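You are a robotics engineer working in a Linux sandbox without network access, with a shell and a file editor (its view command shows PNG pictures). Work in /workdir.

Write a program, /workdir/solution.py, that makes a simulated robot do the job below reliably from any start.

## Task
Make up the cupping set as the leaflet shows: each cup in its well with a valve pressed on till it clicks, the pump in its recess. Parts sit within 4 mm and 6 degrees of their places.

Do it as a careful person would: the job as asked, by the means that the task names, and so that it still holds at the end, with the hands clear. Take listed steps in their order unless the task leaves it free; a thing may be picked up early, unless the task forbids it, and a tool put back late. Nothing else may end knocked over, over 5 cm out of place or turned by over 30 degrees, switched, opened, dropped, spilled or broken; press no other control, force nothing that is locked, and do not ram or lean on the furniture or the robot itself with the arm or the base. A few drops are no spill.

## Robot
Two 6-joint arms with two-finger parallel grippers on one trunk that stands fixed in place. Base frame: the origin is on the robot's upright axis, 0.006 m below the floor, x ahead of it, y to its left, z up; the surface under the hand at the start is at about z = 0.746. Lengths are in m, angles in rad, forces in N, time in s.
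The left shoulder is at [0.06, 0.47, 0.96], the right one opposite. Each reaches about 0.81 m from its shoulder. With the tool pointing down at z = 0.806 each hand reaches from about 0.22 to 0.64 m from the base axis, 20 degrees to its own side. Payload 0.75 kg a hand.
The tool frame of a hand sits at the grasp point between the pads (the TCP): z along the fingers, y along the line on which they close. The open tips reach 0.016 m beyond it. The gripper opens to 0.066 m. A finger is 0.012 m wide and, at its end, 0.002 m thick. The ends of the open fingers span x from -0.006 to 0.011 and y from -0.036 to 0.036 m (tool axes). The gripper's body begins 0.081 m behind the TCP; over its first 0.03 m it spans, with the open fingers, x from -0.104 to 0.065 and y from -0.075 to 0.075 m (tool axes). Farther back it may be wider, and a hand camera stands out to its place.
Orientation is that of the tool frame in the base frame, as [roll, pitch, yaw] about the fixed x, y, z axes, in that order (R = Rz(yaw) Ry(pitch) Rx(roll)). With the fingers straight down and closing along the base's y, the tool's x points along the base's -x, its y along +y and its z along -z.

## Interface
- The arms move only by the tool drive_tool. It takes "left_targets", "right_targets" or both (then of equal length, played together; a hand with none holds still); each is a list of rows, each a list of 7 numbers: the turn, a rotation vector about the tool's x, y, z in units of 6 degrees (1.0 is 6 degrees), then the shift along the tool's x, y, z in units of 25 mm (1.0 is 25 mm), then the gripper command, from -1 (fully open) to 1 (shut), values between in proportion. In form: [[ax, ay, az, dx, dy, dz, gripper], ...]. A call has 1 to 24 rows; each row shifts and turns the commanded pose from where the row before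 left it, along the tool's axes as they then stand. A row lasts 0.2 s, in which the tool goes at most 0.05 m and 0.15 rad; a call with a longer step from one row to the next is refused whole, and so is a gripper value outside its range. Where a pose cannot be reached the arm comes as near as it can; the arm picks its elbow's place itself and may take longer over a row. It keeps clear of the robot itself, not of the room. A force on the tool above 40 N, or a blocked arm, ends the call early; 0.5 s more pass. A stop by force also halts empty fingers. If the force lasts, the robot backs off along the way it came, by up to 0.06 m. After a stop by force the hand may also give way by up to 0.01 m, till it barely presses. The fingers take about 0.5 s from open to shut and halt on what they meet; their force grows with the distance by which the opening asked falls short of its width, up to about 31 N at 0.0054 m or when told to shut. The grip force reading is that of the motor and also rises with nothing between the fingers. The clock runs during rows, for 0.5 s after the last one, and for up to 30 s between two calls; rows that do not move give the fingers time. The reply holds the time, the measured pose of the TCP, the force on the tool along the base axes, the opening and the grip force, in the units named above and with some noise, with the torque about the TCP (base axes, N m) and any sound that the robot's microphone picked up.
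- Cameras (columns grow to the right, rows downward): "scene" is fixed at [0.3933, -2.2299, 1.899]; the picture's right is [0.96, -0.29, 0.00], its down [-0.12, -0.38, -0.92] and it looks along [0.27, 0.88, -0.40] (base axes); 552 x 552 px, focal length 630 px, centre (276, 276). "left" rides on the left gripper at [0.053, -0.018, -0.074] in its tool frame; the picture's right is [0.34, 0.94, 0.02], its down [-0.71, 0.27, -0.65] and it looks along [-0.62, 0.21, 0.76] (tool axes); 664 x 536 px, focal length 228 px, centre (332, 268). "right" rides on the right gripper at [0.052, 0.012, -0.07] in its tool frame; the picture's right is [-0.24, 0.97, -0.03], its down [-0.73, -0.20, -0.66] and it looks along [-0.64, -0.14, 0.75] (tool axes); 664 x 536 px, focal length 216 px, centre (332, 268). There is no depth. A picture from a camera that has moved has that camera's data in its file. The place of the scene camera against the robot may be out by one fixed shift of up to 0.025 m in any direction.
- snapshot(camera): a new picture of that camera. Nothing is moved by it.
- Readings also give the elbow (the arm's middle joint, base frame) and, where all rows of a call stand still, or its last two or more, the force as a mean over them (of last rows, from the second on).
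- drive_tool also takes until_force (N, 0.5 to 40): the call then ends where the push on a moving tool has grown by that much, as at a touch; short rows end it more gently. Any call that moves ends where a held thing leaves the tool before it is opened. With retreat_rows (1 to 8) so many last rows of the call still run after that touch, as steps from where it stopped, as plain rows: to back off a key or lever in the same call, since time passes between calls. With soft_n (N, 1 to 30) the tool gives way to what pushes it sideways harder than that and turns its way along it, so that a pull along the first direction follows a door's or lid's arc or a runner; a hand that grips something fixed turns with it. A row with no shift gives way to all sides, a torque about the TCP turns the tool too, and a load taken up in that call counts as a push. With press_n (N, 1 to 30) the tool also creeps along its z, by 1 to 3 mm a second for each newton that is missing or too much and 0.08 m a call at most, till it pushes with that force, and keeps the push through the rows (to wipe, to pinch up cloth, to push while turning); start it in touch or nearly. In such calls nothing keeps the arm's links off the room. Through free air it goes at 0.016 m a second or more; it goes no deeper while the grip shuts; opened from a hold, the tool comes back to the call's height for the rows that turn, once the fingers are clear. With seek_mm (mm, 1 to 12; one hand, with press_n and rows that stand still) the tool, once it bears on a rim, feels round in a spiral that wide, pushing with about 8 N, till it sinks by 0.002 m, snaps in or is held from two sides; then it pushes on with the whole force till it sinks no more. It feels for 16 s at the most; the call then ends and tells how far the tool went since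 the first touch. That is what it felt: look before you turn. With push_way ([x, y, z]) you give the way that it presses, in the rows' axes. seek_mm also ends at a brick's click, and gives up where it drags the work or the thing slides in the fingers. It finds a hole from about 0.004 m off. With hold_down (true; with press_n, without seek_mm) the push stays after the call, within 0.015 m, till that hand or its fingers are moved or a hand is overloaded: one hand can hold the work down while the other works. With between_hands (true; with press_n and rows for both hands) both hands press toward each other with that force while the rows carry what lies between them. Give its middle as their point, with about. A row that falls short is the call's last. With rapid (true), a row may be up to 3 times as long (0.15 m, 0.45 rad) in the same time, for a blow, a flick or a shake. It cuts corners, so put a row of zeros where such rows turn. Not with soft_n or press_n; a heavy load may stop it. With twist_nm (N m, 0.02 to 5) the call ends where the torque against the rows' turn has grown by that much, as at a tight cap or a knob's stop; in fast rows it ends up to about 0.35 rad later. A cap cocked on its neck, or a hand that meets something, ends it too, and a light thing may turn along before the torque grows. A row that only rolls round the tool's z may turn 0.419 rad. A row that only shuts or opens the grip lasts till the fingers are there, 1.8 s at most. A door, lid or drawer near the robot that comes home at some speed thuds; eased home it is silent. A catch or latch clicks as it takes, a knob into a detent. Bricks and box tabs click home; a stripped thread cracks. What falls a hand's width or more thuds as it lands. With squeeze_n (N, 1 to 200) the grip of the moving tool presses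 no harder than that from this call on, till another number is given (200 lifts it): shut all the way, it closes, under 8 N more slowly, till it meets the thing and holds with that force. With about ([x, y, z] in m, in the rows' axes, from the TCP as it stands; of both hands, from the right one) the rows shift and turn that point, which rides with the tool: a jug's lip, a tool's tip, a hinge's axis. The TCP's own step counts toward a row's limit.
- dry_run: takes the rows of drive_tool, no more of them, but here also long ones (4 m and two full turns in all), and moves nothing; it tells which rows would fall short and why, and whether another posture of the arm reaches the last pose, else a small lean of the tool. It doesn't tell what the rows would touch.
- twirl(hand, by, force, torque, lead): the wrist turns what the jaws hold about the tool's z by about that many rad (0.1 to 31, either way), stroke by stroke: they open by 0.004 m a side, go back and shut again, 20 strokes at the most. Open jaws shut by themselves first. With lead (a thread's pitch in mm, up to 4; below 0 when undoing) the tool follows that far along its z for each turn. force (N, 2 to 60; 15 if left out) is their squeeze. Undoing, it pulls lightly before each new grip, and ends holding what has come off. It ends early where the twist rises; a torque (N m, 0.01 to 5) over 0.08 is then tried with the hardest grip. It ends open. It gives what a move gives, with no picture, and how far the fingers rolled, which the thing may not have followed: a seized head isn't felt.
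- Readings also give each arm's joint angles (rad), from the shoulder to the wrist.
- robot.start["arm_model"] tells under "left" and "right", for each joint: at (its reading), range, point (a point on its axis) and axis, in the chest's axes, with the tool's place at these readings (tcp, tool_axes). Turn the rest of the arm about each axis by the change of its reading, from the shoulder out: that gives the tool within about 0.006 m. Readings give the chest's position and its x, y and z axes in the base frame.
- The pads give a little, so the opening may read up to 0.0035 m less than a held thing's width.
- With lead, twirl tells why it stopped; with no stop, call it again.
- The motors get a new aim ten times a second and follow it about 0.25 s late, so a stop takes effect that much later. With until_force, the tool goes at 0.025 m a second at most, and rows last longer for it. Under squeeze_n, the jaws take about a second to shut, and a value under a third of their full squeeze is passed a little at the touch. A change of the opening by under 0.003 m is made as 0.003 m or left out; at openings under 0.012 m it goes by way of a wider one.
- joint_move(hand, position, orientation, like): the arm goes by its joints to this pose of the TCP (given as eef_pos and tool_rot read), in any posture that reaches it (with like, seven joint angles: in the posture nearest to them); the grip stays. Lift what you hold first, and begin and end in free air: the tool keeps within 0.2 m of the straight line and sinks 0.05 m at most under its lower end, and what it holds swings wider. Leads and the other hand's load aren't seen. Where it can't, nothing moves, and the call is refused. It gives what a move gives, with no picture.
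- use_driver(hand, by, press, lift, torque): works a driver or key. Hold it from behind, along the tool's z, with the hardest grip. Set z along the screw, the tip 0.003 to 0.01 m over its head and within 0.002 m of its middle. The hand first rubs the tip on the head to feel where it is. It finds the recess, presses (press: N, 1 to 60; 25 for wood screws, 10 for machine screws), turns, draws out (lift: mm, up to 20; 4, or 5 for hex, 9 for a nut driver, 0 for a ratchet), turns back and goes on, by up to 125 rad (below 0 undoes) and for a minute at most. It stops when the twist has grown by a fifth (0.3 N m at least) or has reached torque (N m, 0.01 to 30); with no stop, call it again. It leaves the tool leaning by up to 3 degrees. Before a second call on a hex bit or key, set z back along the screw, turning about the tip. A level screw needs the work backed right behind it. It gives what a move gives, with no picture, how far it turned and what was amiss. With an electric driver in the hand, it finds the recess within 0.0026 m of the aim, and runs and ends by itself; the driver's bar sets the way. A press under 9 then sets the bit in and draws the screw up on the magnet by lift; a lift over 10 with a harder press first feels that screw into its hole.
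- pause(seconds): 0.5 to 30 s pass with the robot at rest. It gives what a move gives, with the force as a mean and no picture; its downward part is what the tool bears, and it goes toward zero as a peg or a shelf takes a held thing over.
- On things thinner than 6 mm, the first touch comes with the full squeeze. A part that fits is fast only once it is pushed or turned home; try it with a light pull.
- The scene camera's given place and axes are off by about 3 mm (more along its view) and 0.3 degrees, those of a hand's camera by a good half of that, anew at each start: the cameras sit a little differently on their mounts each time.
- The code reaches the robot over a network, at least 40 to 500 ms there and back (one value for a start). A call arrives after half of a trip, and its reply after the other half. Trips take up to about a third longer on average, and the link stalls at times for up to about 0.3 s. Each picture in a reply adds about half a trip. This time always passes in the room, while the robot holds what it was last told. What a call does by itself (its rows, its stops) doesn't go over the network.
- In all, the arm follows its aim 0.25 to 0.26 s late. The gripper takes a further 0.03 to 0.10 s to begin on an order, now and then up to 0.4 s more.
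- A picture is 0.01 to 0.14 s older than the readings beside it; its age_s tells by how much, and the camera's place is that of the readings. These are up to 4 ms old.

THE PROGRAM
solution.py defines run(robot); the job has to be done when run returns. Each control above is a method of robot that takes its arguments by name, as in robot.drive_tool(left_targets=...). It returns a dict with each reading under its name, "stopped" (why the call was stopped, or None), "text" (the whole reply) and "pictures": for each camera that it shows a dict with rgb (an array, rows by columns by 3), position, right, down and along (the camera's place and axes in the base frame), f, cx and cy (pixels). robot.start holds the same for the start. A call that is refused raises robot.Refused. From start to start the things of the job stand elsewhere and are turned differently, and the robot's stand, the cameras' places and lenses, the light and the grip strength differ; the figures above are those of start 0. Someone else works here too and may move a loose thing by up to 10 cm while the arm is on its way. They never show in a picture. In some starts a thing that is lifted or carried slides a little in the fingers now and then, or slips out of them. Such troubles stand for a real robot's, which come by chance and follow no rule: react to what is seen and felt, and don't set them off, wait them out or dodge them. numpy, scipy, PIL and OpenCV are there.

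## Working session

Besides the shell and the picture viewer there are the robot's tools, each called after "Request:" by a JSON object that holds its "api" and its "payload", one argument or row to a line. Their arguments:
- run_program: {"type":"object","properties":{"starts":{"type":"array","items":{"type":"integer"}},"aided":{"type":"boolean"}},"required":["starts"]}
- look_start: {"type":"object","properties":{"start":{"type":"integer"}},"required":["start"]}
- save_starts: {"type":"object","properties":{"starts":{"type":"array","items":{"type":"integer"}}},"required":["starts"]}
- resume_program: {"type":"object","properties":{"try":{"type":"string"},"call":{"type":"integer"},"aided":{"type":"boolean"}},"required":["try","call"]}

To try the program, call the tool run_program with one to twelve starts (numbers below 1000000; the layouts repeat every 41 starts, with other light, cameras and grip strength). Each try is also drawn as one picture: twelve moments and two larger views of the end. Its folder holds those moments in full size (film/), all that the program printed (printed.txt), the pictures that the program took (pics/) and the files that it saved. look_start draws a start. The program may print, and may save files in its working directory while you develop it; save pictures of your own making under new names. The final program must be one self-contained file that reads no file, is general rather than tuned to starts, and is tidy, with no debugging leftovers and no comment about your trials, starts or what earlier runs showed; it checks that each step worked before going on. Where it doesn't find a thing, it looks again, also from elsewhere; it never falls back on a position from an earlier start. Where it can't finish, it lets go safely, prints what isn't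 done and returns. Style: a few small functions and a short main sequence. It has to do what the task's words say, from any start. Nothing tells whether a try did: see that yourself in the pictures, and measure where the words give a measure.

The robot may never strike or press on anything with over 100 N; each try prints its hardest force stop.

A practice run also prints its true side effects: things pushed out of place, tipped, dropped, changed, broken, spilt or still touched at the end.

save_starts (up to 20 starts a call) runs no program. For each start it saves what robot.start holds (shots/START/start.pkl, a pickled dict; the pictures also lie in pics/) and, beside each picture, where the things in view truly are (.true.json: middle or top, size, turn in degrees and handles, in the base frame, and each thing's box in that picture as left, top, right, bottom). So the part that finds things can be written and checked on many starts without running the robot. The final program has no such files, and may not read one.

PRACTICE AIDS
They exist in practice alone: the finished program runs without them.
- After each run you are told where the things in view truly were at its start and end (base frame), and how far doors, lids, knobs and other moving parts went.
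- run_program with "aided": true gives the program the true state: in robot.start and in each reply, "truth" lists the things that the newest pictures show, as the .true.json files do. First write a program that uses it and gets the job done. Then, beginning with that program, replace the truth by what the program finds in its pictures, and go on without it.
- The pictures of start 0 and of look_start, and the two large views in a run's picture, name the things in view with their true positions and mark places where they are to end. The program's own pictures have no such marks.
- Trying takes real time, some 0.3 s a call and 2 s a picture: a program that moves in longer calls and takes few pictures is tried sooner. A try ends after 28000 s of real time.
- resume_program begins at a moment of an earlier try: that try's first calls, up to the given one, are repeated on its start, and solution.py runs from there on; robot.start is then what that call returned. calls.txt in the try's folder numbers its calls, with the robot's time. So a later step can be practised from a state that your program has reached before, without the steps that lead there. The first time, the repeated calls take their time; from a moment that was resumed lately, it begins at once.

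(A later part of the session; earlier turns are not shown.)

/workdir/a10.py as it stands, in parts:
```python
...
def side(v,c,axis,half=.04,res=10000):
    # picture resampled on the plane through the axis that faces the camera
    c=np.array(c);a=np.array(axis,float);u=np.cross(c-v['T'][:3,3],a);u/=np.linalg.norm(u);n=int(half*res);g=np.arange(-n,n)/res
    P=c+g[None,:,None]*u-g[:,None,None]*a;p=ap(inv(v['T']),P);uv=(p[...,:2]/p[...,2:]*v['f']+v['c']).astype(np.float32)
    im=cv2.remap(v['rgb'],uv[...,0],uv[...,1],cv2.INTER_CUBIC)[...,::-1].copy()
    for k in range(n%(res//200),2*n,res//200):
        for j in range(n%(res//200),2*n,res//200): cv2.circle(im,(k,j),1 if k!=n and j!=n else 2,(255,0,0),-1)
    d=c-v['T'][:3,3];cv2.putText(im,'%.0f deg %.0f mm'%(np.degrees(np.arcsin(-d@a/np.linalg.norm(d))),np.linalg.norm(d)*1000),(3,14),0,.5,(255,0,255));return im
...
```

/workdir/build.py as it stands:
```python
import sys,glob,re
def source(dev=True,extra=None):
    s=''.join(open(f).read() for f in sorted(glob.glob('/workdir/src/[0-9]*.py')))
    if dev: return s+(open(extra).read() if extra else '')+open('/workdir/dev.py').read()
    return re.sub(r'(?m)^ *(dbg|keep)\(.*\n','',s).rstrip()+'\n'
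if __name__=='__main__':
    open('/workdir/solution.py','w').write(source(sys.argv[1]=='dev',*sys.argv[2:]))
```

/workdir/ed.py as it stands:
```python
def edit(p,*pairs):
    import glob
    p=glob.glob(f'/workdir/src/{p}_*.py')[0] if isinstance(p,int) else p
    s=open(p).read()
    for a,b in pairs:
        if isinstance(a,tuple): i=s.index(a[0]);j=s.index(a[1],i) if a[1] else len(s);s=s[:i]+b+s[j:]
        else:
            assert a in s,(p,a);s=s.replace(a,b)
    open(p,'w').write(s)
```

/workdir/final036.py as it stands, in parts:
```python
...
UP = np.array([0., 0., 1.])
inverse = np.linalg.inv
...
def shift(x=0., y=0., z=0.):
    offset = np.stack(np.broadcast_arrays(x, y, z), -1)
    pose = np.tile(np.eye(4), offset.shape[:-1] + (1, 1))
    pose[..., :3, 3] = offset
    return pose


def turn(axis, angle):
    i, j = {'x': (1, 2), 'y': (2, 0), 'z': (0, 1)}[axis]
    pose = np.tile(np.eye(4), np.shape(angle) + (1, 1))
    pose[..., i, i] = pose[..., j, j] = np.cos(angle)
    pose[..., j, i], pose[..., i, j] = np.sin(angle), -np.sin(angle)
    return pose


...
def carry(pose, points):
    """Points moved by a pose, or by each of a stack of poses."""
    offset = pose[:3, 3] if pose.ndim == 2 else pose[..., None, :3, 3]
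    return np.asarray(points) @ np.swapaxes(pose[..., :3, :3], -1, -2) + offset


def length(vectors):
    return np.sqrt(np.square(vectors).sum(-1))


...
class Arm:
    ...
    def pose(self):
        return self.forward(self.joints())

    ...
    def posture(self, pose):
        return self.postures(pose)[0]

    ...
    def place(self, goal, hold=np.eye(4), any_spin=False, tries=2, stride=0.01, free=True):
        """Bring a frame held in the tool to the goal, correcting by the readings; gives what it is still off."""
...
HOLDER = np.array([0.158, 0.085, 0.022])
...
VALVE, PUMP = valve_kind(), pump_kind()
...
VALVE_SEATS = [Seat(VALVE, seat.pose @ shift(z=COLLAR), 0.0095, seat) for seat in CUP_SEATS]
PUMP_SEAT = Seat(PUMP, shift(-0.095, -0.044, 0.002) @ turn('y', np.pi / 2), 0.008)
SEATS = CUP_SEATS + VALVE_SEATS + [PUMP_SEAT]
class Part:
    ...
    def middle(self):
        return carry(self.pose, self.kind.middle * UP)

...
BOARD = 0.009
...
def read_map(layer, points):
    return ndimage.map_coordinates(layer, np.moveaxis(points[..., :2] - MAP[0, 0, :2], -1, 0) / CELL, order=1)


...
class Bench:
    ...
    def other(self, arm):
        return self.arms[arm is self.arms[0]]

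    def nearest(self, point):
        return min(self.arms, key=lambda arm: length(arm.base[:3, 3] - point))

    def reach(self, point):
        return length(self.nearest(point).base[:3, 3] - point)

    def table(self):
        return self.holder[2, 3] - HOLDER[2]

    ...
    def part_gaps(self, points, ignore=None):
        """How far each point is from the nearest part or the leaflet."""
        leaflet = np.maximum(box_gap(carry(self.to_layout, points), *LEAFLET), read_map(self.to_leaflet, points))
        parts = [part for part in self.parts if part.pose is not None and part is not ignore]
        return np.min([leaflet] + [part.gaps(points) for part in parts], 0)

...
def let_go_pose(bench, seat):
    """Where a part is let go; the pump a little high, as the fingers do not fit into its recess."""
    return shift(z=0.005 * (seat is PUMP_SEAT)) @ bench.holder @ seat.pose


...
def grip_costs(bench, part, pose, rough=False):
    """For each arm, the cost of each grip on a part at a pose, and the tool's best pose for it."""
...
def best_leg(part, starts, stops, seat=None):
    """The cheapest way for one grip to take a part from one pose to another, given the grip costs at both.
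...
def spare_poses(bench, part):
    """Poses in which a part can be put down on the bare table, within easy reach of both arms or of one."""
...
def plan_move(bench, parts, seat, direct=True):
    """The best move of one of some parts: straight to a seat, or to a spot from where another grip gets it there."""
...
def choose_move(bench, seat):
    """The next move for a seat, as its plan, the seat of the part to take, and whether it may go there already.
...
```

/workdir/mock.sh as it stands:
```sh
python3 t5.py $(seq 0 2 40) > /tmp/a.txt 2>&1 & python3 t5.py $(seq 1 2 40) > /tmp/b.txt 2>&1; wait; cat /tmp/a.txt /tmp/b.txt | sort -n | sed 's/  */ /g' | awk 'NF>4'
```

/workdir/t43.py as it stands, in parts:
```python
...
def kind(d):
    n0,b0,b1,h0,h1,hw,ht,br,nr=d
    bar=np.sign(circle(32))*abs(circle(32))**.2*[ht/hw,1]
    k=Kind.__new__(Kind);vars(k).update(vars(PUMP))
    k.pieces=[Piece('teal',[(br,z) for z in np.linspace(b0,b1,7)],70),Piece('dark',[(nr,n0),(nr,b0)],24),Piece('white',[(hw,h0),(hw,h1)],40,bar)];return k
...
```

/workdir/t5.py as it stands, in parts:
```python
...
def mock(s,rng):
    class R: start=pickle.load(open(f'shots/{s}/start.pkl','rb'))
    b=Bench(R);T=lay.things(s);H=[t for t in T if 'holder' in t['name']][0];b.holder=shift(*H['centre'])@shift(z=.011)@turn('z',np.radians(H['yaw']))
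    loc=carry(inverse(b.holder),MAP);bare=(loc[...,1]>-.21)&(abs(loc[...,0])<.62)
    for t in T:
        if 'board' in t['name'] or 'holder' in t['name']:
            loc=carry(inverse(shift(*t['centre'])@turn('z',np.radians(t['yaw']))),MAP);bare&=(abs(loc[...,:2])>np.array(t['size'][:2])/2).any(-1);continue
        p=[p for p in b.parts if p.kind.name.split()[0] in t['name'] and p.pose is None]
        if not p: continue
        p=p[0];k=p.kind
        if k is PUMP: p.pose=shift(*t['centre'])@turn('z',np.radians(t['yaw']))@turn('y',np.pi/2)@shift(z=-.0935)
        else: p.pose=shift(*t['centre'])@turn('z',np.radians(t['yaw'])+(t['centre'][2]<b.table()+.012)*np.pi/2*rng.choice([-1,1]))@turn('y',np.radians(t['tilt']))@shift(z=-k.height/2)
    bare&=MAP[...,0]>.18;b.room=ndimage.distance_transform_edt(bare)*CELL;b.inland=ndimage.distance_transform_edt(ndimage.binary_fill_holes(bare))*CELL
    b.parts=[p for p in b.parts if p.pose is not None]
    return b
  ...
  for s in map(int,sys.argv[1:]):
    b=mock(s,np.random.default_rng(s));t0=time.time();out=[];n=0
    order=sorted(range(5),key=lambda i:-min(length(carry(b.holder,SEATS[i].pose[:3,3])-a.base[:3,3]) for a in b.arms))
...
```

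```bash
cd /workdir && cat > e_.py <<'E'
from ed import edit
edit(60,("""        costs = pick_costs + place_costs + extra
""","""        if seat and seat.under:    # to press a valve on, the shoulder is commanded well beyond where it stands
            extra = extra + 40 * np.maximum(0, arm.posture(places)[:, 1] + 0.09 - arm.high[1])
        costs = pick_costs + place_costs + extra
"""))
E
python3 e_.py; sed -i 's/b.parts=\[p for p in b.parts if p.pose is not None\]/b.to_layout=inverse(b.holder);b.to_leaflet+=1;b.parts=[p for p in b.parts if p.pose is not None]/' t5.py
cat > t73.py <<'E'
from t5 import *
for s in range(41):
    b=mock(s,np.random.default_rng(s));v=[p for p in b.parts if p.kind is VALVE][0]
    for seat in VALVE_SEATS:
        ends=grip_costs(b,v,let_go_pose(b,seat));o=[]
        for a,(c,t) in ends.items():
            q=a.posture(t);c0=c+VALVE.seating_drawbacks;c1=c0+40*np.maximum(0,q[:,1]+.09-a.high[1])
            o.append((a.side[0],round(c0.min(),2),round(q[c0.argmin(),1],2),round(c1.min(),2),round(q[c1.argmin(),1],2)))
        if any(np.isfinite(x[1]) and x[2]>1.11 for x in o): print(s,seat.name[17:],[tuple(map(str,x)) for x in o])
E
python3 t73.py
```

```text
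2 large cup [('l', '0.0', '0.3', '0.0', '0.3'), ('r', '1.31', '1.18', '3.22', '1.18')]
3 medium cup [('l', '1.39', '1.15', '2.14', '1.15'), ('r', '0.0', '0.98', '0.0', '0.98')]
4 slim cup [('l', '2.65', '1.19', '4.79', '1.19'), ('r', '0.0', '0.6', '0.0', '0.6')]
5 slim cup [('l', '1.35', '1.18', '3.29', '1.18'), ('r', '0.0', '0.4', '0.0', '0.4')]
6 broad cup [('l', '0.69', '1.15', '1.34', '1.11'), ('r', '0.0', '0.87', '0.0', '0.87')]
7 small cup [('l', '0.62', '1.14', '0.98', '1.14'), ('r', '0.0', '0.95', '0.0', '0.95')]
8 medium cup [('l', '1.27', '1.14', '1.59', '1.14'), ('r', '0.0', '0.43', '0.0', '0.43')]
9 slim cup [('l', '1.46', '1.18', '3.33', '1.18'), ('r', '0.0', '0.5', '0.0', '0.5')]
10 broad cup [('l', '0.02', '0.96', '0.02', '0.96'), ('r', '0.64', '1.14', '1.11', '1.14')]
12 large cup [('l', '0.0', '0.76', '0.0', '0.76'), ('r', '1.33', '1.18', '3.3', '1.18')]
13 large cup [('l', '0.0', '0.85', '0.0', '0.85'), ('r', '0.61', '1.13', '0.61', '1.13')]
13 slim cup [('l', '1.27', '1.18', '3.2', '1.18'), ('r', '0.0', '0.89', '0.0', '0.89')]
15 large cup [('l', '0.0', '0.43', '0.0', '0.43'), ('r', '0.68', '1.14', '0.85', '1.14')]
16 broad cup [('l', '0.0', '0.88', '0.0', '0.88'), ('r', '0.81', '1.16', '1.18', '1.11')]
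16 small cup [('l', '3.64', '1.2', '6.37', '1.2'), ('r', '0.0', '0.81', '0.0', '0.81')]
17 small cup [('l', '0.79', '1.15', '1.13', '1.11'), ('r', '0.01', '1.0', '0.01', '1.0')]
18 broad cup [('l', '0.0', '0.6', '0.0', '0.6'), ('r', '0.38', '1.12', '0.38', '1.12')]Traceback (most recent call last):
  File "/workdir/t73.py", line 3, in <module>
    b=mock(s,np.random.default_rng(s));v=[p for p in b.parts if p.kind is VALVE][0]
                                         ~~~~~~~~~~~~~~~~~~~~~~~~~~~~~~~~~~~~~~~^^^
IndexError: list index out of range
```

```bash
cd /workdir && sed -i 's/v=\[p for p in b.parts if p.kind is VALVE\]\[0\]/v=Part(VALVE)/; s/range(41)/range(19,41)/' t73.py && python3 t73.py; sed -n 45,66p src/60_plan.py
```

```text
23 broad cup [('l', '0.01', '0.35', '0.01', '0.35'), ('r', '0.81', '1.17', '1.37', '1.13')]
24 small cup [('l', '1.33', '1.16', '2.38', '1.16'), ('r', '0.0', '0.38', '0.0', '0.38')]
25 large cup [('l', '0.83', '1.17', '1.39', '1.13'), ('r', '0.02', '0.95', '0.02', '0.95')]
26 slim cup [('l', '1.3', '1.13', '1.35', '1.13'), ('r', '0.0', '0.68', '0.0', '0.68')]
28 slim cup [('l', '0.52', '1.14', '0.79', '1.14'), ('r', '0.0', '0.75', '0.0', '0.75')]
29 slim cup [('l', '0.0', '1.01', '0.0', '1.01'), ('r', '1.36', '1.16', '2.34', '1.16')]
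30 small cup [('l', '0.02', '0.98', '0.02', '0.98'), ('r', '0.62', '1.15', '1.31', '1.15')]
31 broad cup [('l', '0.0', '0.58', '0.0', '0.58'), ('r', '0.52', '1.12', '0.52', '1.12')]
32 large cup [('l', '0.0', '0.92', '0.0', '0.92'), ('r', '0.75', '1.15', '1.28', '1.11')]
32 slim cup [('l', '1.28', '1.13', '1.41', '1.13'), ('r', '0.0', '0.89', '0.0', '0.89')]
34 broad cup [('l', '0.0', '0.39', '0.0', '0.39'), ('r', '2.74', '1.19', '5.06', '1.19')]
35 broad cup [('l', '0.31', '1.04', '0.31', '1.04'), ('r', '2.83', '1.18', '4.95', '1.18')]
35 large cup [('l', '1.3', '1.14', '1.68', '1.14'), ('r', '0.06', '1.01', '0.06', '1.01')]
36 small cup [('l', '2.98', '1.19', '5.51', '1.19'), ('r', '0.0', '0.56', '0.0', '0.56')]
38 medium cup [('l', '0.0', '0.86', '0.0', '0.86'), ('r', '0.95', '1.19', '1.67', '1.12')]
            costs[alike] = tool_costs(bench, arm, part, onto_table @ tools[alike], width, rough)
        best = range(len(costs)), costs.argmin(1)
        table[arm] = costs[best] + kind.drawbacks / 2, tools[best]
    return table


def best_leg(part, starts, stops, seat=None):
    """The cheapest way for one grip to take a part from one pose to another, given the grip costs at both.

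    After a failure with the part, other grips get their turn.
    """
    kind, legs = part.kind, []
    for arm in starts:
        (pick_costs, picks), (place_costs, places) = starts[arm], stops[arm]
        makeshift_way = (kind.drawbacks > 1) * length((picks - places)[:, :3, 3])
        extra = kind.seating_drawbacks if seat else 0.5 + 0.5 * part.moves ** 2 + 2 * makeshift_way
        if seat and seat.under:    # to press a valve on, the shoulder is commanded well beyond where it stands
            extra = extra + 40 * np.maximum(0, arm.posture(places)[:, 1] + 0.09 - arm.high[1])
        costs = pick_costs + place_costs + extra
        grip = (costs + 0.4 * part.failures * chance.random(len(costs))).argmin()
        legs.append(Plan(costs[grip], part, arm, kind.widths[grip], picks[grip], places[grip], seat))
    return min(legs, key=first)
```

```bash
cd /workdir && nproc && timeout 560 bash mock.sh | cut -c1-220; python3 build.py final && python3 -m py_compile solution.py && awk 'length>120' solution.py; diff final036.py solution.py; cp -r src src038
```

```text
2
1083a1084,1085
>         if seat and seat.under:    # to press a valve on, the shoulder is commanded well beyond where it stands
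>             extra = extra + 40 * np.maximum(0, arm.posture(places)[:, 1] + 0.09 - arm.high[1])
```

```bash
cd /workdir; pkill -f t5.py; cat /tmp/a.txt /tmp/b.txt | sort -n | sed 's/  */ /g' | cut -c1-200
```

```text
0 64 17 moves/11 
1 33 15 moves/11 pu_r*ASIDEg166 1.3 d0.47
2 27 14 moves/11 va_r*g51 3.4 d0.39
3 23 13 moves/10 
4 38 15 moves/11 
5 49 16 moves/11 va_r*g11 2.4 d0.24 | va_r*g51 3.2 d0.41
6 40 16 moves/11 
7 45 16 moves/11 
8 48 16 moves/11 pu_r*ASIDEg151 0.9 d0.32 va_r*g38 3.6 d0.33
9 38 15 moves/11 
10 45 17 moves/10 va_r*g48 3.3 d0.36 | pu_r*ASIDEg151 1.5 d0.49 va_r*g49 3.8 d0.53
11 28 14 moves/10 
12 38 16 moves/11 pu_r*ASIDEg151 1.1 d0.51 va_r*g36 9.5 d0.50 va_r*g31 6.4 d0.45 valg30 3.1 d0.42
13 25 15 moves/11 va_r*g52 3.9 d0.64
14 29 15 moves/11 va_r*g11 2.3 d0.57
15 16 11 moves/9 
16 45 15 moves/11 
17 32 16 moves/11 va_r*g51 3.9 d0.45 | pu_r*g181 2.6 d0.59
18 22 13 moves/11 
19 29 14 moves/11 
20 23 13 moves/11 
21 5 7 moves/6 
22 34 14 moves/11 va_r*g35 2.7 d0.26
23 26 13 moves/11 sll*g18 2.7 d0.14 | va_rg33 2.2 d0.33 | va_r*g59 4.6 d0.50
24 44 16 moves/11 va_r*g38 3.2 d0.18
25 38 16 moves/11 va_r*g51 3.6 d0.35
26 28 14 moves/11 
27 29 14 moves/11 me_l*g30 3.7 d0.17
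28 22 13 moves/11 
29 55 19 moves/11 va_r*g41 2.8 d0.64 | va_r*g48 4.3 d0.68 | pu_r*ASIDEg196 1.1 d0.63 va_r*g9 9.9 d0.58 va_r*g10 9.7 d0.48 va_r*g10 9.7 d0.48 va_r*g10 9.7 d0.48 va_r*g10 9.7 d0.48
31 25 13 moves/10 va_r*g51 3.2 d0.37
33 32 14 moves/11 
```

```bash
cd /workdir && cat > t74.py <<'E'
from t5 import *
np.set_printoptions(precision=2,suppress=True)
for s in map(int,sys.argv[1:]):
    b=mock(s,np.random.default_rng(s));print(s,b.holder[:3,3])
    order=sorted(range(5),key=lambda i:-min(length(carry(b.holder,SEATS[i].pose[:3,3])-a.base[:3,3]) for a in b.arms))
    for seat in [SEATS[i] for i in order]+[SEATS[5+i] for i in order]:
        for k in range(4):
            pl,se,direct=choose_move(b,seat);p=pl.part
            if seat.under: print(seat.name[17:],p.kind.name,pl.arm.side,round(pl.cost,2),bool(pl.seat),p.middle(),p.pose[:3,2],'->',pl.place[:3,3])
            if pl.cost>9:
                sp=spare_poses(b,p);print('   spots',np.unique(carry(sp,[p.kind.middle*UP])[:,0,:2].round(2),axis=0).tolist())
                print('   ends',[(a.side,(c+p.kind.seating_drawbacks).min().round(2)) for a,(c,t) in grip_costs(b,p,let_go_pose(b,seat)).items()])
            p.pose=pl.place@inverse(pl.pick)@p.pose
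            if pl.seat: p.seat=seat;p.pose=b.holder@seat.pose;break
E
(python3 t74.py 29 > /tmp/a.txt 2>&1 & python3 t74.py 12 > /tmp/b.txt 2>&1; wait); cat /tmp/a.txt /tmp/b.txt
```

```text
29 [0.53 0.18 0.76]
slim cup valve left 0.9 True [ 0.53 -0.01  0.75] [0. 0. 1.] -> [0.59 0.06 0.82]
small cup valve right 1.65 False [ 0.52 -0.19  0.76] [-0.98 -0.19  0.  ] -> [0.4  0.08 0.76]
small cup valve left 0.59 True [0.41 0.09 0.75] [-0.5  -0.87  0.  ] -> [0.58 0.12 0.82]
medium cup valve right 2.85 False [ 0.58 -0.09  0.76] [ 0.93 -0.36  0.  ] -> [0.41 0.12 0.76]
medium cup valve left 0.62 True [0.41 0.12 0.75] [0.5  0.87 0.  ] -> [0.56 0.17 0.82]
large cup valve right 4.26 False [ 0.61 -0.06  0.76] [ 0.89 -0.45  0.  ] -> [ 0.44 -0.02  0.76]
large cup valve left 0.62 True [ 0.44 -0.02  0.75] [-1.  0.  0.] -> [0.55 0.24 0.82]
broad cup pump right 1.15 False [ 0.63 -0.22  0.76] [-0.93  0.36  0.  ] -> [0.41 0.04 0.77]
broad cup valve right 9.95 False [ 0.59 -0.23  0.76] [ 0.5  -0.87  0.  ] -> [ 0.48 -0.22  0.76]
   spots [[0.34, 0.26], [0.34, 0.29], [0.37, 0.26], [0.37, 0.29], [0.44, -0.19], [0.44, -0.15], [0.47, -0.25], [0.47, -0.22], [0.68, -0.08], [0.68, -0.05], [0.68, -0.02], [0.68, 0.02], [0.71, -0.05], [0.71, -0.02], [0.71, 0.02], [0.71, 0.05]]
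   ends [('left', np.float64(0.0)), ('right', np.float64(inf))]
broad cup valve right 9.71 False [ 0.47 -0.22  0.75] [-0.87 -0.5   0.  ] -> [ 0.48 -0.22  0.76]
   spots [[0.34, 0.26], [0.34, 0.29], [0.37, 0.26], [0.37, 0.29], [0.44, -0.19], [0.44, -0.15], [0.47, -0.25], [0.47, -0.22], [0.68, -0.08], [0.68, -0.05], [0.68, -0.02], [0.68, 0.02], [0.71, -0.05], [0.71, -0.02], [0.71, 0.02], [0.71, 0.05]]
   ends [('left', np.float64(0.0)), ('right', np.float64(inf))]
broad cup valve right 9.71 False [ 0.47 -0.22  0.75] [-0.87 -0.5   0.  ] -> [ 0.48 -0.22  0.76]
   spots [[0.34, 0.26], [0.34, 0.29], [0.37, 0.26], [0.37, 0.29], [0.44, -0.19], [0.44, -0.15], [0.47, -0.25], [0.47, -0.22], [0.68, -0.08], [0.68, -0.05], [0.68, -0.02], [0.68, 0.02], [0.71, -0.05], [0.71, -0.02], [0.71, 0.02], [0.71, 0.05]]
   ends [('left', np.float64(0.0)), ('right', np.float64(inf))]
12 [0.51 0.07 0.77]
small cup valve right 0.41 True [ 0.45 -0.19  0.77] [0. 0. 1.] -> [ 0.55 -0.    0.83]
slim cup valve right 0.0 True [ 0.45 -0.14  0.77] [0. 0. 1.] -> [ 0.55 -0.05  0.83]
medium cup valve right 1.12 True [ 0.5  -0.38  0.76] [-0.99 -0.1   0.  ] -> [0.54 0.05 0.83]
large cup valve right 1.31 False [ 0.56 -0.12  0.77] [-0.98 -0.17  0.  ] -> [0.37 0.05 0.77]
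large cup valve left 0.44 True [0.37 0.05 0.76] [-0.5  -0.87  0.  ] -> [0.54 0.12 0.83]
broad cup pump right 1.06 False [ 0.51 -0.24  0.77] [ 0.17 -0.98  0.  ] -> [0.37 0.01 0.77]
broad cup valve right 9.52 False [ 0.55 -0.35  0.77] [0.59 0.81 0.  ] -> [ 0.51 -0.42  0.77]
   spots [[0.34, 0.22], [0.34, 0.26], [0.37, -0.25], [0.37, -0.22], [0.37, -0.19], [0.37, 0.22], [0.51, -0.42], [0.61, 0.29], [0.64, -0.08], [0.64, -0.05], [0.64, -0.02], [0.64, 0.02], [0.64, 0.05], [0.64, 0.09], [0.68, -0.05], [0.68, -0.02], [0.68, 0.02], [0.68, 0.05]]
   ends [('left', np.float64(0.0)), ('right', np.float64(inf))]
broad cup valve right 6.43 False [ 0.51 -0.42  0.76] [ 1. -0.  0.] -> [ 0.37 -0.19  0.77]
broad cup valve left 3.09 True [ 0.37 -0.19  0.76] [ 0. -0.  1.] -> [0.54 0.18 0.83]
```

```bash
cd /workdir && cat > e_.py <<'E'
from ed import edit
edit(60,("""        leg = best_leg(part, picks[part], stops)
        risk = 15 * max(0, 0.09 - read_map(bench.inland, pose[None, :3, 3])[0])
        return leg._replace(cost=leg.cost + risk + min(best_leg(part, stops, ends, seat).cost, 9))
""","""        leg, onward = best_leg(part, picks[part], stops), best_leg(part, stops, ends, seat)
        risk = 15 * max(0, 0.09 - read_map(bench.inland, pose[None, :3, 3])[0])
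        if not direct:    # what is only put aside must keep clear of where the arms hand things over
            reaches = [length(carry(pose, part.kind.skin) - arm.base[:3, 3]) for arm in bench.arms]
            risk += 20 * max(0, 0.74 - np.max(reaches, 0).min())
        return leg._replace(cost=leg.cost + risk + min(onward.cost, 9 if direct else 1))
"""))
E
python3 e_.py; (python3 t74.py 29 1 10 > /tmp/a.txt 2>&1 & python3 t74.py 12 8 > /tmp/b.txt 2>&1; wait); cat /tmp/a.txt /tmp/b.txt | grep -A3 "pump\|Error" | cut -c1-150
```

```text
broad cup pump right 3.66 False [ 0.63 -0.22  0.76] [-0.93  0.36  0.  ] -> [0.41 0.04 0.77]
broad cup valve right 9.95 False [ 0.59 -0.23  0.76] [ 0.5  -0.87  0.  ] -> [ 0.48 -0.22  0.76]
   spots [[0.34, 0.26], [0.34, 0.29], [0.37, 0.26], [0.37, 0.29], [0.44, -0.19], [0.44, -0.15], [0.47, -0.25], [0.47, -0.22], [0.68, -0.08], [0.68, -0
   ends [('left', np.float64(0.0)), ('right', np.float64(inf))]
--
broad cup pump right 3.26 False [ 0.51 -0.32  0.76] [-0.09  1.    0.  ] -> [ 0.34 -0.19  0.76]
broad cup valve right 1.4 False [ 0.49 -0.21  0.75] [0.31 0.95 0.  ] -> [0.34 0.05 0.75]
broad cup valve left 0.42 True [0.34 0.05 0.74] [-0.5  -0.87  0.  ] -> [0.5  0.12 0.81]
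10 [ 0.55 -0.07  0.76]
--
small cup pump right 1.91 False [ 0.54 -0.4   0.76] [0. 1. 0.] -> [ 0.4  -0.19  0.76]
small cup valve right 3.78 False [ 0.54 -0.23  0.75] [1.   0.09 0.  ] -> [ 0.51 -0.56  0.76]
small cup valve right 0.26 True [ 0.51 -0.56  0.75] [ 0.87 -0.5   0.  ] -> [ 0.58 -0.15  0.82]
Traceback (most recent call last):
--
broad cup pump right 3.74 False [ 0.51 -0.24  0.77] [ 0.17 -0.98  0.  ] -> [ 0.37 -0.16  0.77]
broad cup valve right 1.38 False [ 0.55 -0.35  0.77] [0.59 0.81 0.  ] -> [ 0.37 -0.01  0.77]
broad cup valve left 0.65 True [ 0.37 -0.02  0.76] [-0.87  0.5   0.  ] -> [0.54 0.19 0.83]
8 [ 0.41 -0.16  0.76]
--
slim cup pump right 0.93 False [ 0.38 -0.48  0.77] [0.09 1.   0.  ] -> [ 0.5  -0.36  0.77]
slim cup valve right 3.6 False [ 0.37 -0.6   0.75] [ 0.58 -0.39 -0.72] -> [ 0.27 -0.12  0.76]
slim cup valve right 0.65 True [ 0.27 -0.12  0.75] [0. 1. 0.] -> [ 0.42 -0.29  0.82]
```

```bash
cd /workdir && cp src038/60_plan.py src/60_plan.py && cat > e_.py <<'E'
from ed import edit
edit(60,('''def spare_poses(bench, part):
    """Poses in which a part can be put down on the bare table, within easy reach of both arms or of one."""
''','''def spare_poses(bench, part, aside):
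    """Poses in which a part can be put down on the bare table, within easy reach of both arms or of one.

    What is only put aside keeps clear of where the arms hand things over.
    """
'''),("""    spots = spots[np.union1d(np.argsort(for_both)[:16], np.argsort(for_one)[:, :4])]
""","""    if aside:
        spots = spots[np.unique(np.argsort(for_one + (for_both < 0.74 + kind.height / 2))[:, :12])]
    else:
        spots = spots[np.union1d(np.argsort(for_both)[:16], np.argsort(for_one)[:, :4])]
"""),("sorted(spare_poses(bench, part), key","sorted(spare_poses(bench, part, not direct), key"))
E
python3 e_.py; sed -i 's/spare_poses(b,p)/spare_poses(b,p,False)/; s/^        for k in range(4):/        for k in range(4*any(p.kind is seat.kind and not p.seat for p in b.parts)):/' t74.py; (python3 t74.py 29 1 10 > /tmp/a.txt 2>&1 & python3 t74.py 12 8 > /tmp/b.txt 2>&1; wait); cat /tmp/a.txt /tmp/b.txt | grep -A3 "pump\|Error" | cut -c1-150; grep -h "PLAN.*pump.*relay" runs/03[0-5]*/notes.txt | wc -l; for d in runs/02[5-9]* runs/03[0-5]*; do [ -f $d/notes.txt ] && grep PLAN $d/notes.txt | awk -v d=$d '/pump.*relay/{p=$0;next} /valve/{if(p){print d,p;p=""}} /pump/{p=""}'; done | cut -c1-150
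```

```text
broad cup pump right 1.17 False [ 0.51 -0.32  0.76] [-0.09  1.    0.  ] -> [ 0.53 -0.49  0.76]
broad cup valve right 1.4 False [ 0.49 -0.21  0.75] [0.31 0.95 0.  ] -> [0.34 0.05 0.75]
broad cup valve left 0.42 True [0.34 0.05 0.74] [-0.5  -0.87  0.  ] -> [0.5  0.12 0.81]
10 [ 0.55 -0.07  0.76]
--
small cup pump right 1.38 False [ 0.54 -0.4   0.76] [0. 1. 0.] -> [ 0.56 -0.56  0.76]
small cup valve right 3.79 False [ 0.54 -0.23  0.75] [1.   0.09 0.  ] -> [ 0.4  -0.15  0.76]
small cup valve right 0.26 True [ 0.41 -0.15  0.75] [0.87 0.5  0.  ] -> [ 0.58 -0.15  0.82]
12 [0.51 0.07 0.77]
--
broad cup pump right 3.52 False [ 0.51 -0.24  0.77] [ 0.17 -0.98  0.  ] -> [ 0.49 -0.47  0.77]
broad cup valve right 1.38 False [ 0.55 -0.35  0.77] [0.59 0.81 0.  ] -> [ 0.37 -0.01  0.77]
broad cup valve left 0.65 True [ 0.37 -0.02  0.76] [-0.87  0.5   0.  ] -> [0.54 0.19 0.83]
8 [ 0.41 -0.16  0.76]
--
slim cup pump right 0.88 False [ 0.38 -0.48  0.77] [0.09 1.   0.  ] -> [ 0.53 -0.39  0.77]
slim cup valve right 3.6 False [ 0.37 -0.6   0.75] [ 0.58 -0.39 -0.72] -> [ 0.27 -0.12  0.76]
slim cup valve right 0.65 True [ 0.27 -0.12  0.75] [0. 1. 0.] -> [ 0.42 -0.29  0.82]
14
runs/025_start206 [493] PLAN the pump 1.18 right relay 0.03 tilts [-2, -1] [ 505.1 -314.1 771.2] [333.9 -91. 763.9]
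runs/026_start212 [449] PLAN the pump 2.42 right relay 0.03 tilts [1, 1] [ 522.8 -326.1 777. ] [ 372. -102.5 770.3]
runs/027_start226 [442] PLAN the pump 1.09 left relay 0.03 tilts [24, 24] [599.7 108.7 768.2] [444.1 75.1 759.9]
runs/028_start234 [496] PLAN the pump 1.11 right relay 0.03 tilts [15, 16] [ 627.2 -214.4 775.6] [407.9 7.2 766.5]
runs/029_start219 [469] PLAN the pump 0.94 right relay 0.03 tilts [-2, -1] [ 491.9 -191.2 769.7] [304. 43.9 761.1]
runs/029_start236 [450] PLAN the pump 0.88 right relay 0.03 tilts [-1, -1] [ 521.3 -344.9 777.3] [338. -24.1 767.9]
runs/033_start1013 [478] PLAN the pump 1.77 right relay 0.03 tilts [-11, -12] [ 622. -212.7 782. ] [396.1 31.7 772.9]
runs/033_start1018 [539] PLAN the pump 1.12 right relay 0.03 tilts [-1, -1] [ 419.3 -257.3 779.9] [270. -24.1 772.3]
runs/034_start1013 [440] PLAN the pump 1.1 right relay 0.03 tilts [14, 16] [ 627.9 -213.4 783.8] [407.9 7.2 774.8]
runs/035_start1032 [471] PLAN the pump 2.13 right relay 0.03 tilts [-1, -1] [ 520.5 -332.2 779.4] [367.9 -57. 773.1]
runs/035_start62 [447] PLAN the pump 1.12 left relay 0.03 tilts [24, 24] [599.1 110.1 769.6] [444.1 75.1 760.8]
```

```bash
cd /workdir && head -16 /tmp/a.txt | cut -c1-150; for r in 028_start234 033_start1013 034_start1013 029_start219 029_start236 033_start1018 035_start62; do echo $r; grep PLAN runs/$r/notes.txt | grep -A4 "pump.*relay" | cut -c1-140; done
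```

```text
29 [0.53 0.18 0.76]
slim cup valve left 0.9 True [ 0.53 -0.01  0.75] [0. 0. 1.] -> [0.59 0.06 0.82]
small cup valve right 1.65 False [ 0.52 -0.19  0.76] [-0.98 -0.19  0.  ] -> [0.4  0.08 0.76]
small cup valve left 0.59 True [0.41 0.09 0.75] [-0.5  -0.87  0.  ] -> [0.58 0.12 0.82]
medium cup valve right 2.85 False [ 0.58 -0.09  0.76] [ 0.93 -0.36  0.  ] -> [0.41 0.12 0.76]
medium cup valve left 0.62 True [0.41 0.12 0.75] [0.5  0.87 0.  ] -> [0.56 0.17 0.82]
large cup valve right 4.26 False [ 0.61 -0.06  0.76] [ 0.89 -0.45  0.  ] -> [ 0.44 -0.02  0.76]
large cup valve left 0.62 True [ 0.44 -0.02  0.75] [-1.  0.  0.] -> [0.55 0.24 0.82]
broad cup valve right 4.63 False [ 0.59 -0.23  0.76] [ 0.5  -0.87  0.  ] -> [0.41 0.02 0.76]
broad cup valve left 0.56 True [0.41 0.02 0.75] [-0.87 -0.5   0.  ] -> [0.53 0.3  0.82]
1 [ 0.48 -0.01  0.75]
medium cup valve right 0.71 True [ 0.35 -0.45  0.74] [-0.03  1.    0.  ] -> [ 0.52 -0.03  0.81]
large cup valve right 0.85 True [ 0.43 -0.37  0.75] [ 0.83 -0.56  0.  ] -> [0.51 0.04 0.81]
small cup valve right 0.82 True [ 0.41 -0.33  0.75] [ 0.84 -0.54  0.  ] -> [ 0.52 -0.08  0.81]
slim cup valve right 1.08 True [ 0.47 -0.47  0.74] [-0.72 -0.69  0.  ] -> [ 0.53 -0.13  0.81]
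broad cup pump right 1.17 False [ 0.51 -0.32  0.76] [-0.09  1.    0.  ] -> [ 0.53 -0.49  0.76]
028_start234
[496] PLAN the pump 1.11 right relay 0.03 tilts [15, 16] [ 627.2 -214.4 775.6] [407.9 7.2 766.5]
[516] PLAN the valve on the broad cup 4.72 right relay 0.023 tilts [10, 40] [ 598.7 -229.7 768.1] [338.3 183.3 759.6]
[553] PLAN the valve on the broad cup 0.26 left final 0.017 tilts [-27, 63] [355.7 208.7 755. ] [535. 301.1 821.3]
[601] PLAN the pump 0.3 left final 0.03 tilts [1, 1] [407.7 3.9 765.5] [487.4 159.5 779.2]
033_start1013
[478] PLAN the pump 1.77 right relay 0.03 tilts [-11, -12] [ 622. -212.7 782. ] [396.1 31.7 772.9]
[500] PLAN the valve on the medium cup 4.7 right relay 0.023 tilts [10, 40] [ 594.8 -232.6 776. ] [338.3 183.3 766.9]
[522] PLAN the valve on the medium cup 0.27 left final 0.017 tilts [-27, 63] [343.7 183.3 761.9] [565.4 174.3 828.7]
[562] PLAN the valve on the large cup 0.36 left final 0.017 tilts [-20, 70] [423.6 135.9 763.8] [550.2 236. 827.7]
[656] PLAN the valve on the large cup 3.5 left relay 0.023 tilts [10, 0] [456.8 57.9 766.5] [376.5 255.6 767. ]
034_start1013
[440] PLAN the pump 1.1 right relay 0.03 tilts [14, 16] [ 627.9 -213.4 783.8] [407.9 7.2 774.8]
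[461] PLAN the valve on the large cup 9.96 right relay 0.017 tilts [-8, -8] [ 593.5 -224.8 775.4] [ 477.3 -218.1 767.3]
[479] PLAN the valve on the large cup 10.02 right relay 0.017 tilts [-1, -1] [ 481.8 -217. 766.9] [ 476.2 -218.7 767.9]
[495] PLAN the valve on the large cup 11.51 right relay 0.017 tilts [-1, -1] [ 475.7 -220.1 766.8] [ 476.2 -218.7 767.9]
[513] PLAN the valve on the large cup 0.63 left final 0.017 tilts [-20, 70] [400. 217.9 764.8] [550. 236.1 828.6]
029_start219
[469] PLAN the pump 0.94 right relay 0.03 tilts [-2, -1] [ 491.9 -191.2 769.7] [304. 43.9 761.1]
[489] PLAN the valve on the broad cup 4.52 right relay 0.017 tilts [25, 15] [463.4 -63. 756.8] [ 303.8 -151.7 758.6]
[509] PLAN the valve on the broad cup 0.54 left final 0.017 tilts [-34, 56] [ 298.5 -144.7 752. ] [471.8 247.8 817.2]
[555] PLAN the pump 0.29 left final 0.03 tilts [2, 1] [303.4 36.2 761.5] [414.1 109.4 774.2]
029_start236
[450] PLAN the pump 0.88 right relay 0.03 tilts [-1, -1] [ 521.3 -344.9 777.3] [338. -24.1 767.9]
[471] PLAN the valve on the broad cup 1.88 right relay 0.017 tilts [6, 6] [ 417. -350.6 768.8] [270. 87.2 761.8]
[494] PLAN the valve on the broad cup 0.27 left final 0.017 tilts [-34, 56] [264.8 77.4 755.5] [481.4 144.9 824. ]
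[537] PLAN the pump 0.37 left final 0.03 tilts [1, 1] [337.1 -29. 766.6] [417.5 8.4 781. ]
033_start1018
[539] PLAN the pump 1.12 right relay 0.03 tilts [-1, -1] [ 419.3 -257.3 779.9] [270. -24.1 772.3]
[560] PLAN the valve on the broad cup 4.93 right relay 0.023 tilts [0, 40] [ 367.5 -356.2 765.2] [272.6 184.1 765.8]
[581] PLAN the valve on the broad cup 0.69 left final 0.017 tilts [-20, 70] [279.3 187.5 762.8] [429.7 206.5 826.6]
[624] PLAN the pump 0.28 left final 0.03 tilts [2, 1] [267.1 -31.5 772.6] [365. 70.5 785.4]
035_start62
[447] PLAN the pump 1.12 left relay 0.03 tilts [24, 24] [599.1 110.1 769.6] [444.1 75.1 760.8]
[467] PLAN the valve on the large cup 4.21 left relay 0.023 tilts [-21, -18] [551.1 235.8 755.1] [412.8 183.7 757.2]
[489] PLAN the valve on the large cup 0.99 left final 0.017 tilts [-34, 56] [409.9 178. 749.2] [436.1 452.6 816.4]
[538] PLAN the valve on the broad cup 2.62 right relay 0.017 tilts [36, 36] [616.7 -94.6 752.9] [439.1 84.4 754. ]
[557] PLAN the valve on the broad cup 1.19 left final 0.017 tilts [-27, 63] [451.5 97. 749.9] [397.9 509.8 815.5]
[607] PLAN the pump 1.0 left relay 0.03 tilts [24, 24] [601.9 111.1 769.2] [444.1 75.1 760.8]
[623] PLAN the pump 0.16 left final 0.03 tilts [-6, -6] [446.9 72.1 760.3] [396.4 353.1 772.9]
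```

```bash
cd /workdir && cat > e_.py <<'E'
from ed import edit
edit(60,("""        leg = best_leg(part, picks[part], stops)
""","""        leg, onward = best_leg(part, picks[part], stops), best_leg(part, stops, ends, seat)
"""),("min(best_leg(part, stops, ends, seat).cost, 9))","min(onward.cost, 9 if direct else 1))"))
edit(80,("""its_seat, False

""","""its_seat, False

    def cost_without(other):
        pose, other.pose = other.pose, None
        cost = plan_move(bench, [plan.part], seat).cost
        other.pose = pose
        return cost

"""),("if plan.cost > 3.5 and gap < 0.04:","if plan.cost > 3.5 and gap < 0.04 and cost_without(neighbour) + 0.5 <= plan.cost:"))
E
python3 e_.py
python3 - <<'E'
s=open('/workdir/t5.py').read()
s=s.replace("b=mock(s,np.random.default_rng(s));t0","b=mock(s%41,np.random.default_rng(s));t0")
s=s.replace("            if pl.seat: p.seat=seat;p.pose=b.holder@seat.pose;break\n","            if pl.seat: p.seat=seat;p.pose=b.holder@seat.pose;break\n            p.moves+=1;p.failures+=p.moves>2\n")
open('/workdir/t5.py','w').write(s)
E
(python3 t5.py 29 1 10 30 32 34 35 36 > /tmp/a.txt 2>&1 & python3 t5.py 12 8 37 38 39 40 70 53 > /tmp/b.txt 2>&1; wait); cat /tmp/a.txt /tmp/b.txt | sort -n | sed 's/  */ /g' | cut -c1-200
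```

```text
1 33 15 moves/11 pu_r*ASIDEg151 1.2 d0.47
8 44 16 moves/11 pu_r*ASIDEg151 0.9 d0.32 va_r*g38 3.6 d0.33
10 36 16 moves/10 va_r*g48 3.3 d0.36 | va_r*g49 3.8 d0.53
12 40 16 moves/11 pu_r*ASIDEg151 1.6 d0.51
29 46 17 moves/11 va_r*g41 2.8 d0.64 | va_r*g48 4.3 d0.68 | pu_r*ASIDEg196 1.7 d0.63
30 43 17 moves/11 
32 41 16 moves/11 
34 56 15 moves/11 va_r*g48 3.6 d0.32
35 52 17 moves/11 
36 49 17 moves/11 
37 51 16 moves/11 va_r*g52 3.8 d0.53 | va_r*g51 3.9 d0.31
38 31 15 moves/11 
39 37 15 moves/11 
40 35 15 moves/11 
53 41 16 moves/11 pu_r*ASIDEg151 1.6 d0.51
70 48 17 moves/11 va_r*g41 2.8 d0.64 | va_r*g48 4.3 d0.68 | pu_r*ASIDEg196 1.7 d0.63
```

```bash
cd /workdir && cat > t75.py <<'E'
from t5 import *
def shuffle(b,rng,p,far):
    for _ in range(200):
        a=rng.uniform(0,6.28);m=p.middle()+rng.uniform(.03,far)*np.array([np.cos(a),np.sin(a),0])
        pose=shift(*m)@turn('z',rng.uniform(-1,1)*(3 if p.kind is VALVE else .5))@shift(*-p.middle())@p.pose
        sk=carry(pose,p.kind.skin);on=read_map(b.room,sk)<.001
        if (read_map(b.inland,sk)<.01).any() or (abs(carry(inverse(b.holder),sk))<HOLDER+.002)[:,:2].all(1).any(): continue
        if on.any() and not on.all() and p.kind is not PUMP: continue
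        pose=shift(z=b.table()+BOARD*on.any()-sk[:,2].min())@pose
        if b.part_gaps(carry(pose,p.kind.skin),p).min()>.003: p.pose=pose;return
for s in map(int,sys.argv[1:]):
    rng=np.random.default_rng(s);b=mock(s%41,rng);t0=time.time();n=0
    for p in b.parts:
        if rng.random()<(.7 if p.kind is PUMP else .3): shuffle(b,rng,p,.1)
    order=sorted(range(5),key=lambda i:-b.reach(carry(b.holder,SEATS[i].pose[:3,3])));out=[]
    for seat in [SEATS[i] for i in order]+[SEATS[5+i] for i in order]+[PUMP_SEAT]:
        if not [p for p in b.parts if p.kind is seat.kind and not p.seat]: continue
        o='';bad=False
        for k in range(7):
            pl,se,direct=choose_move(b,seat);p=pl.part;d=length((p.middle()-b.nearest(p.middle()).base[:3,3])[:2]);bad|=pl.cost>8
            if pl.cost==np.inf: p.failures+=1;o+=f' INF({p.kind.name[:2]} d{d:.2f} {p.middle()[:2].round(2)} room{read_map(b.room,p.middle()[None])[0]*1000:.0f})' if k<1 else '!';continue
            n+=1;o+=f" {p.kind.name[:2]}{pl.arm.side[0]}{'' if pl.seat else '*'}{'' if direct else 'ASIDE'} {pl.cost:.1f}"
            p.pose=pl.place@inverse(pl.pick)@p.pose
            if pl.seat: p.seat=seat;p.pose=b.holder@seat.pose;break
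            p.moves+=1;p.failures+=p.moves>2
        else: o+=' FAILED';bad=True
        if bad: out.append(o)
        if 'FAILED' in o: break
    print(s,s%41,n,' |'.join(out),flush=True)
E
nohup nice python3 t75.py $(seq 410 491) > /tmp/stress.txt 2>&1 &
python3 build.py dev
```

```text
(no output)
```

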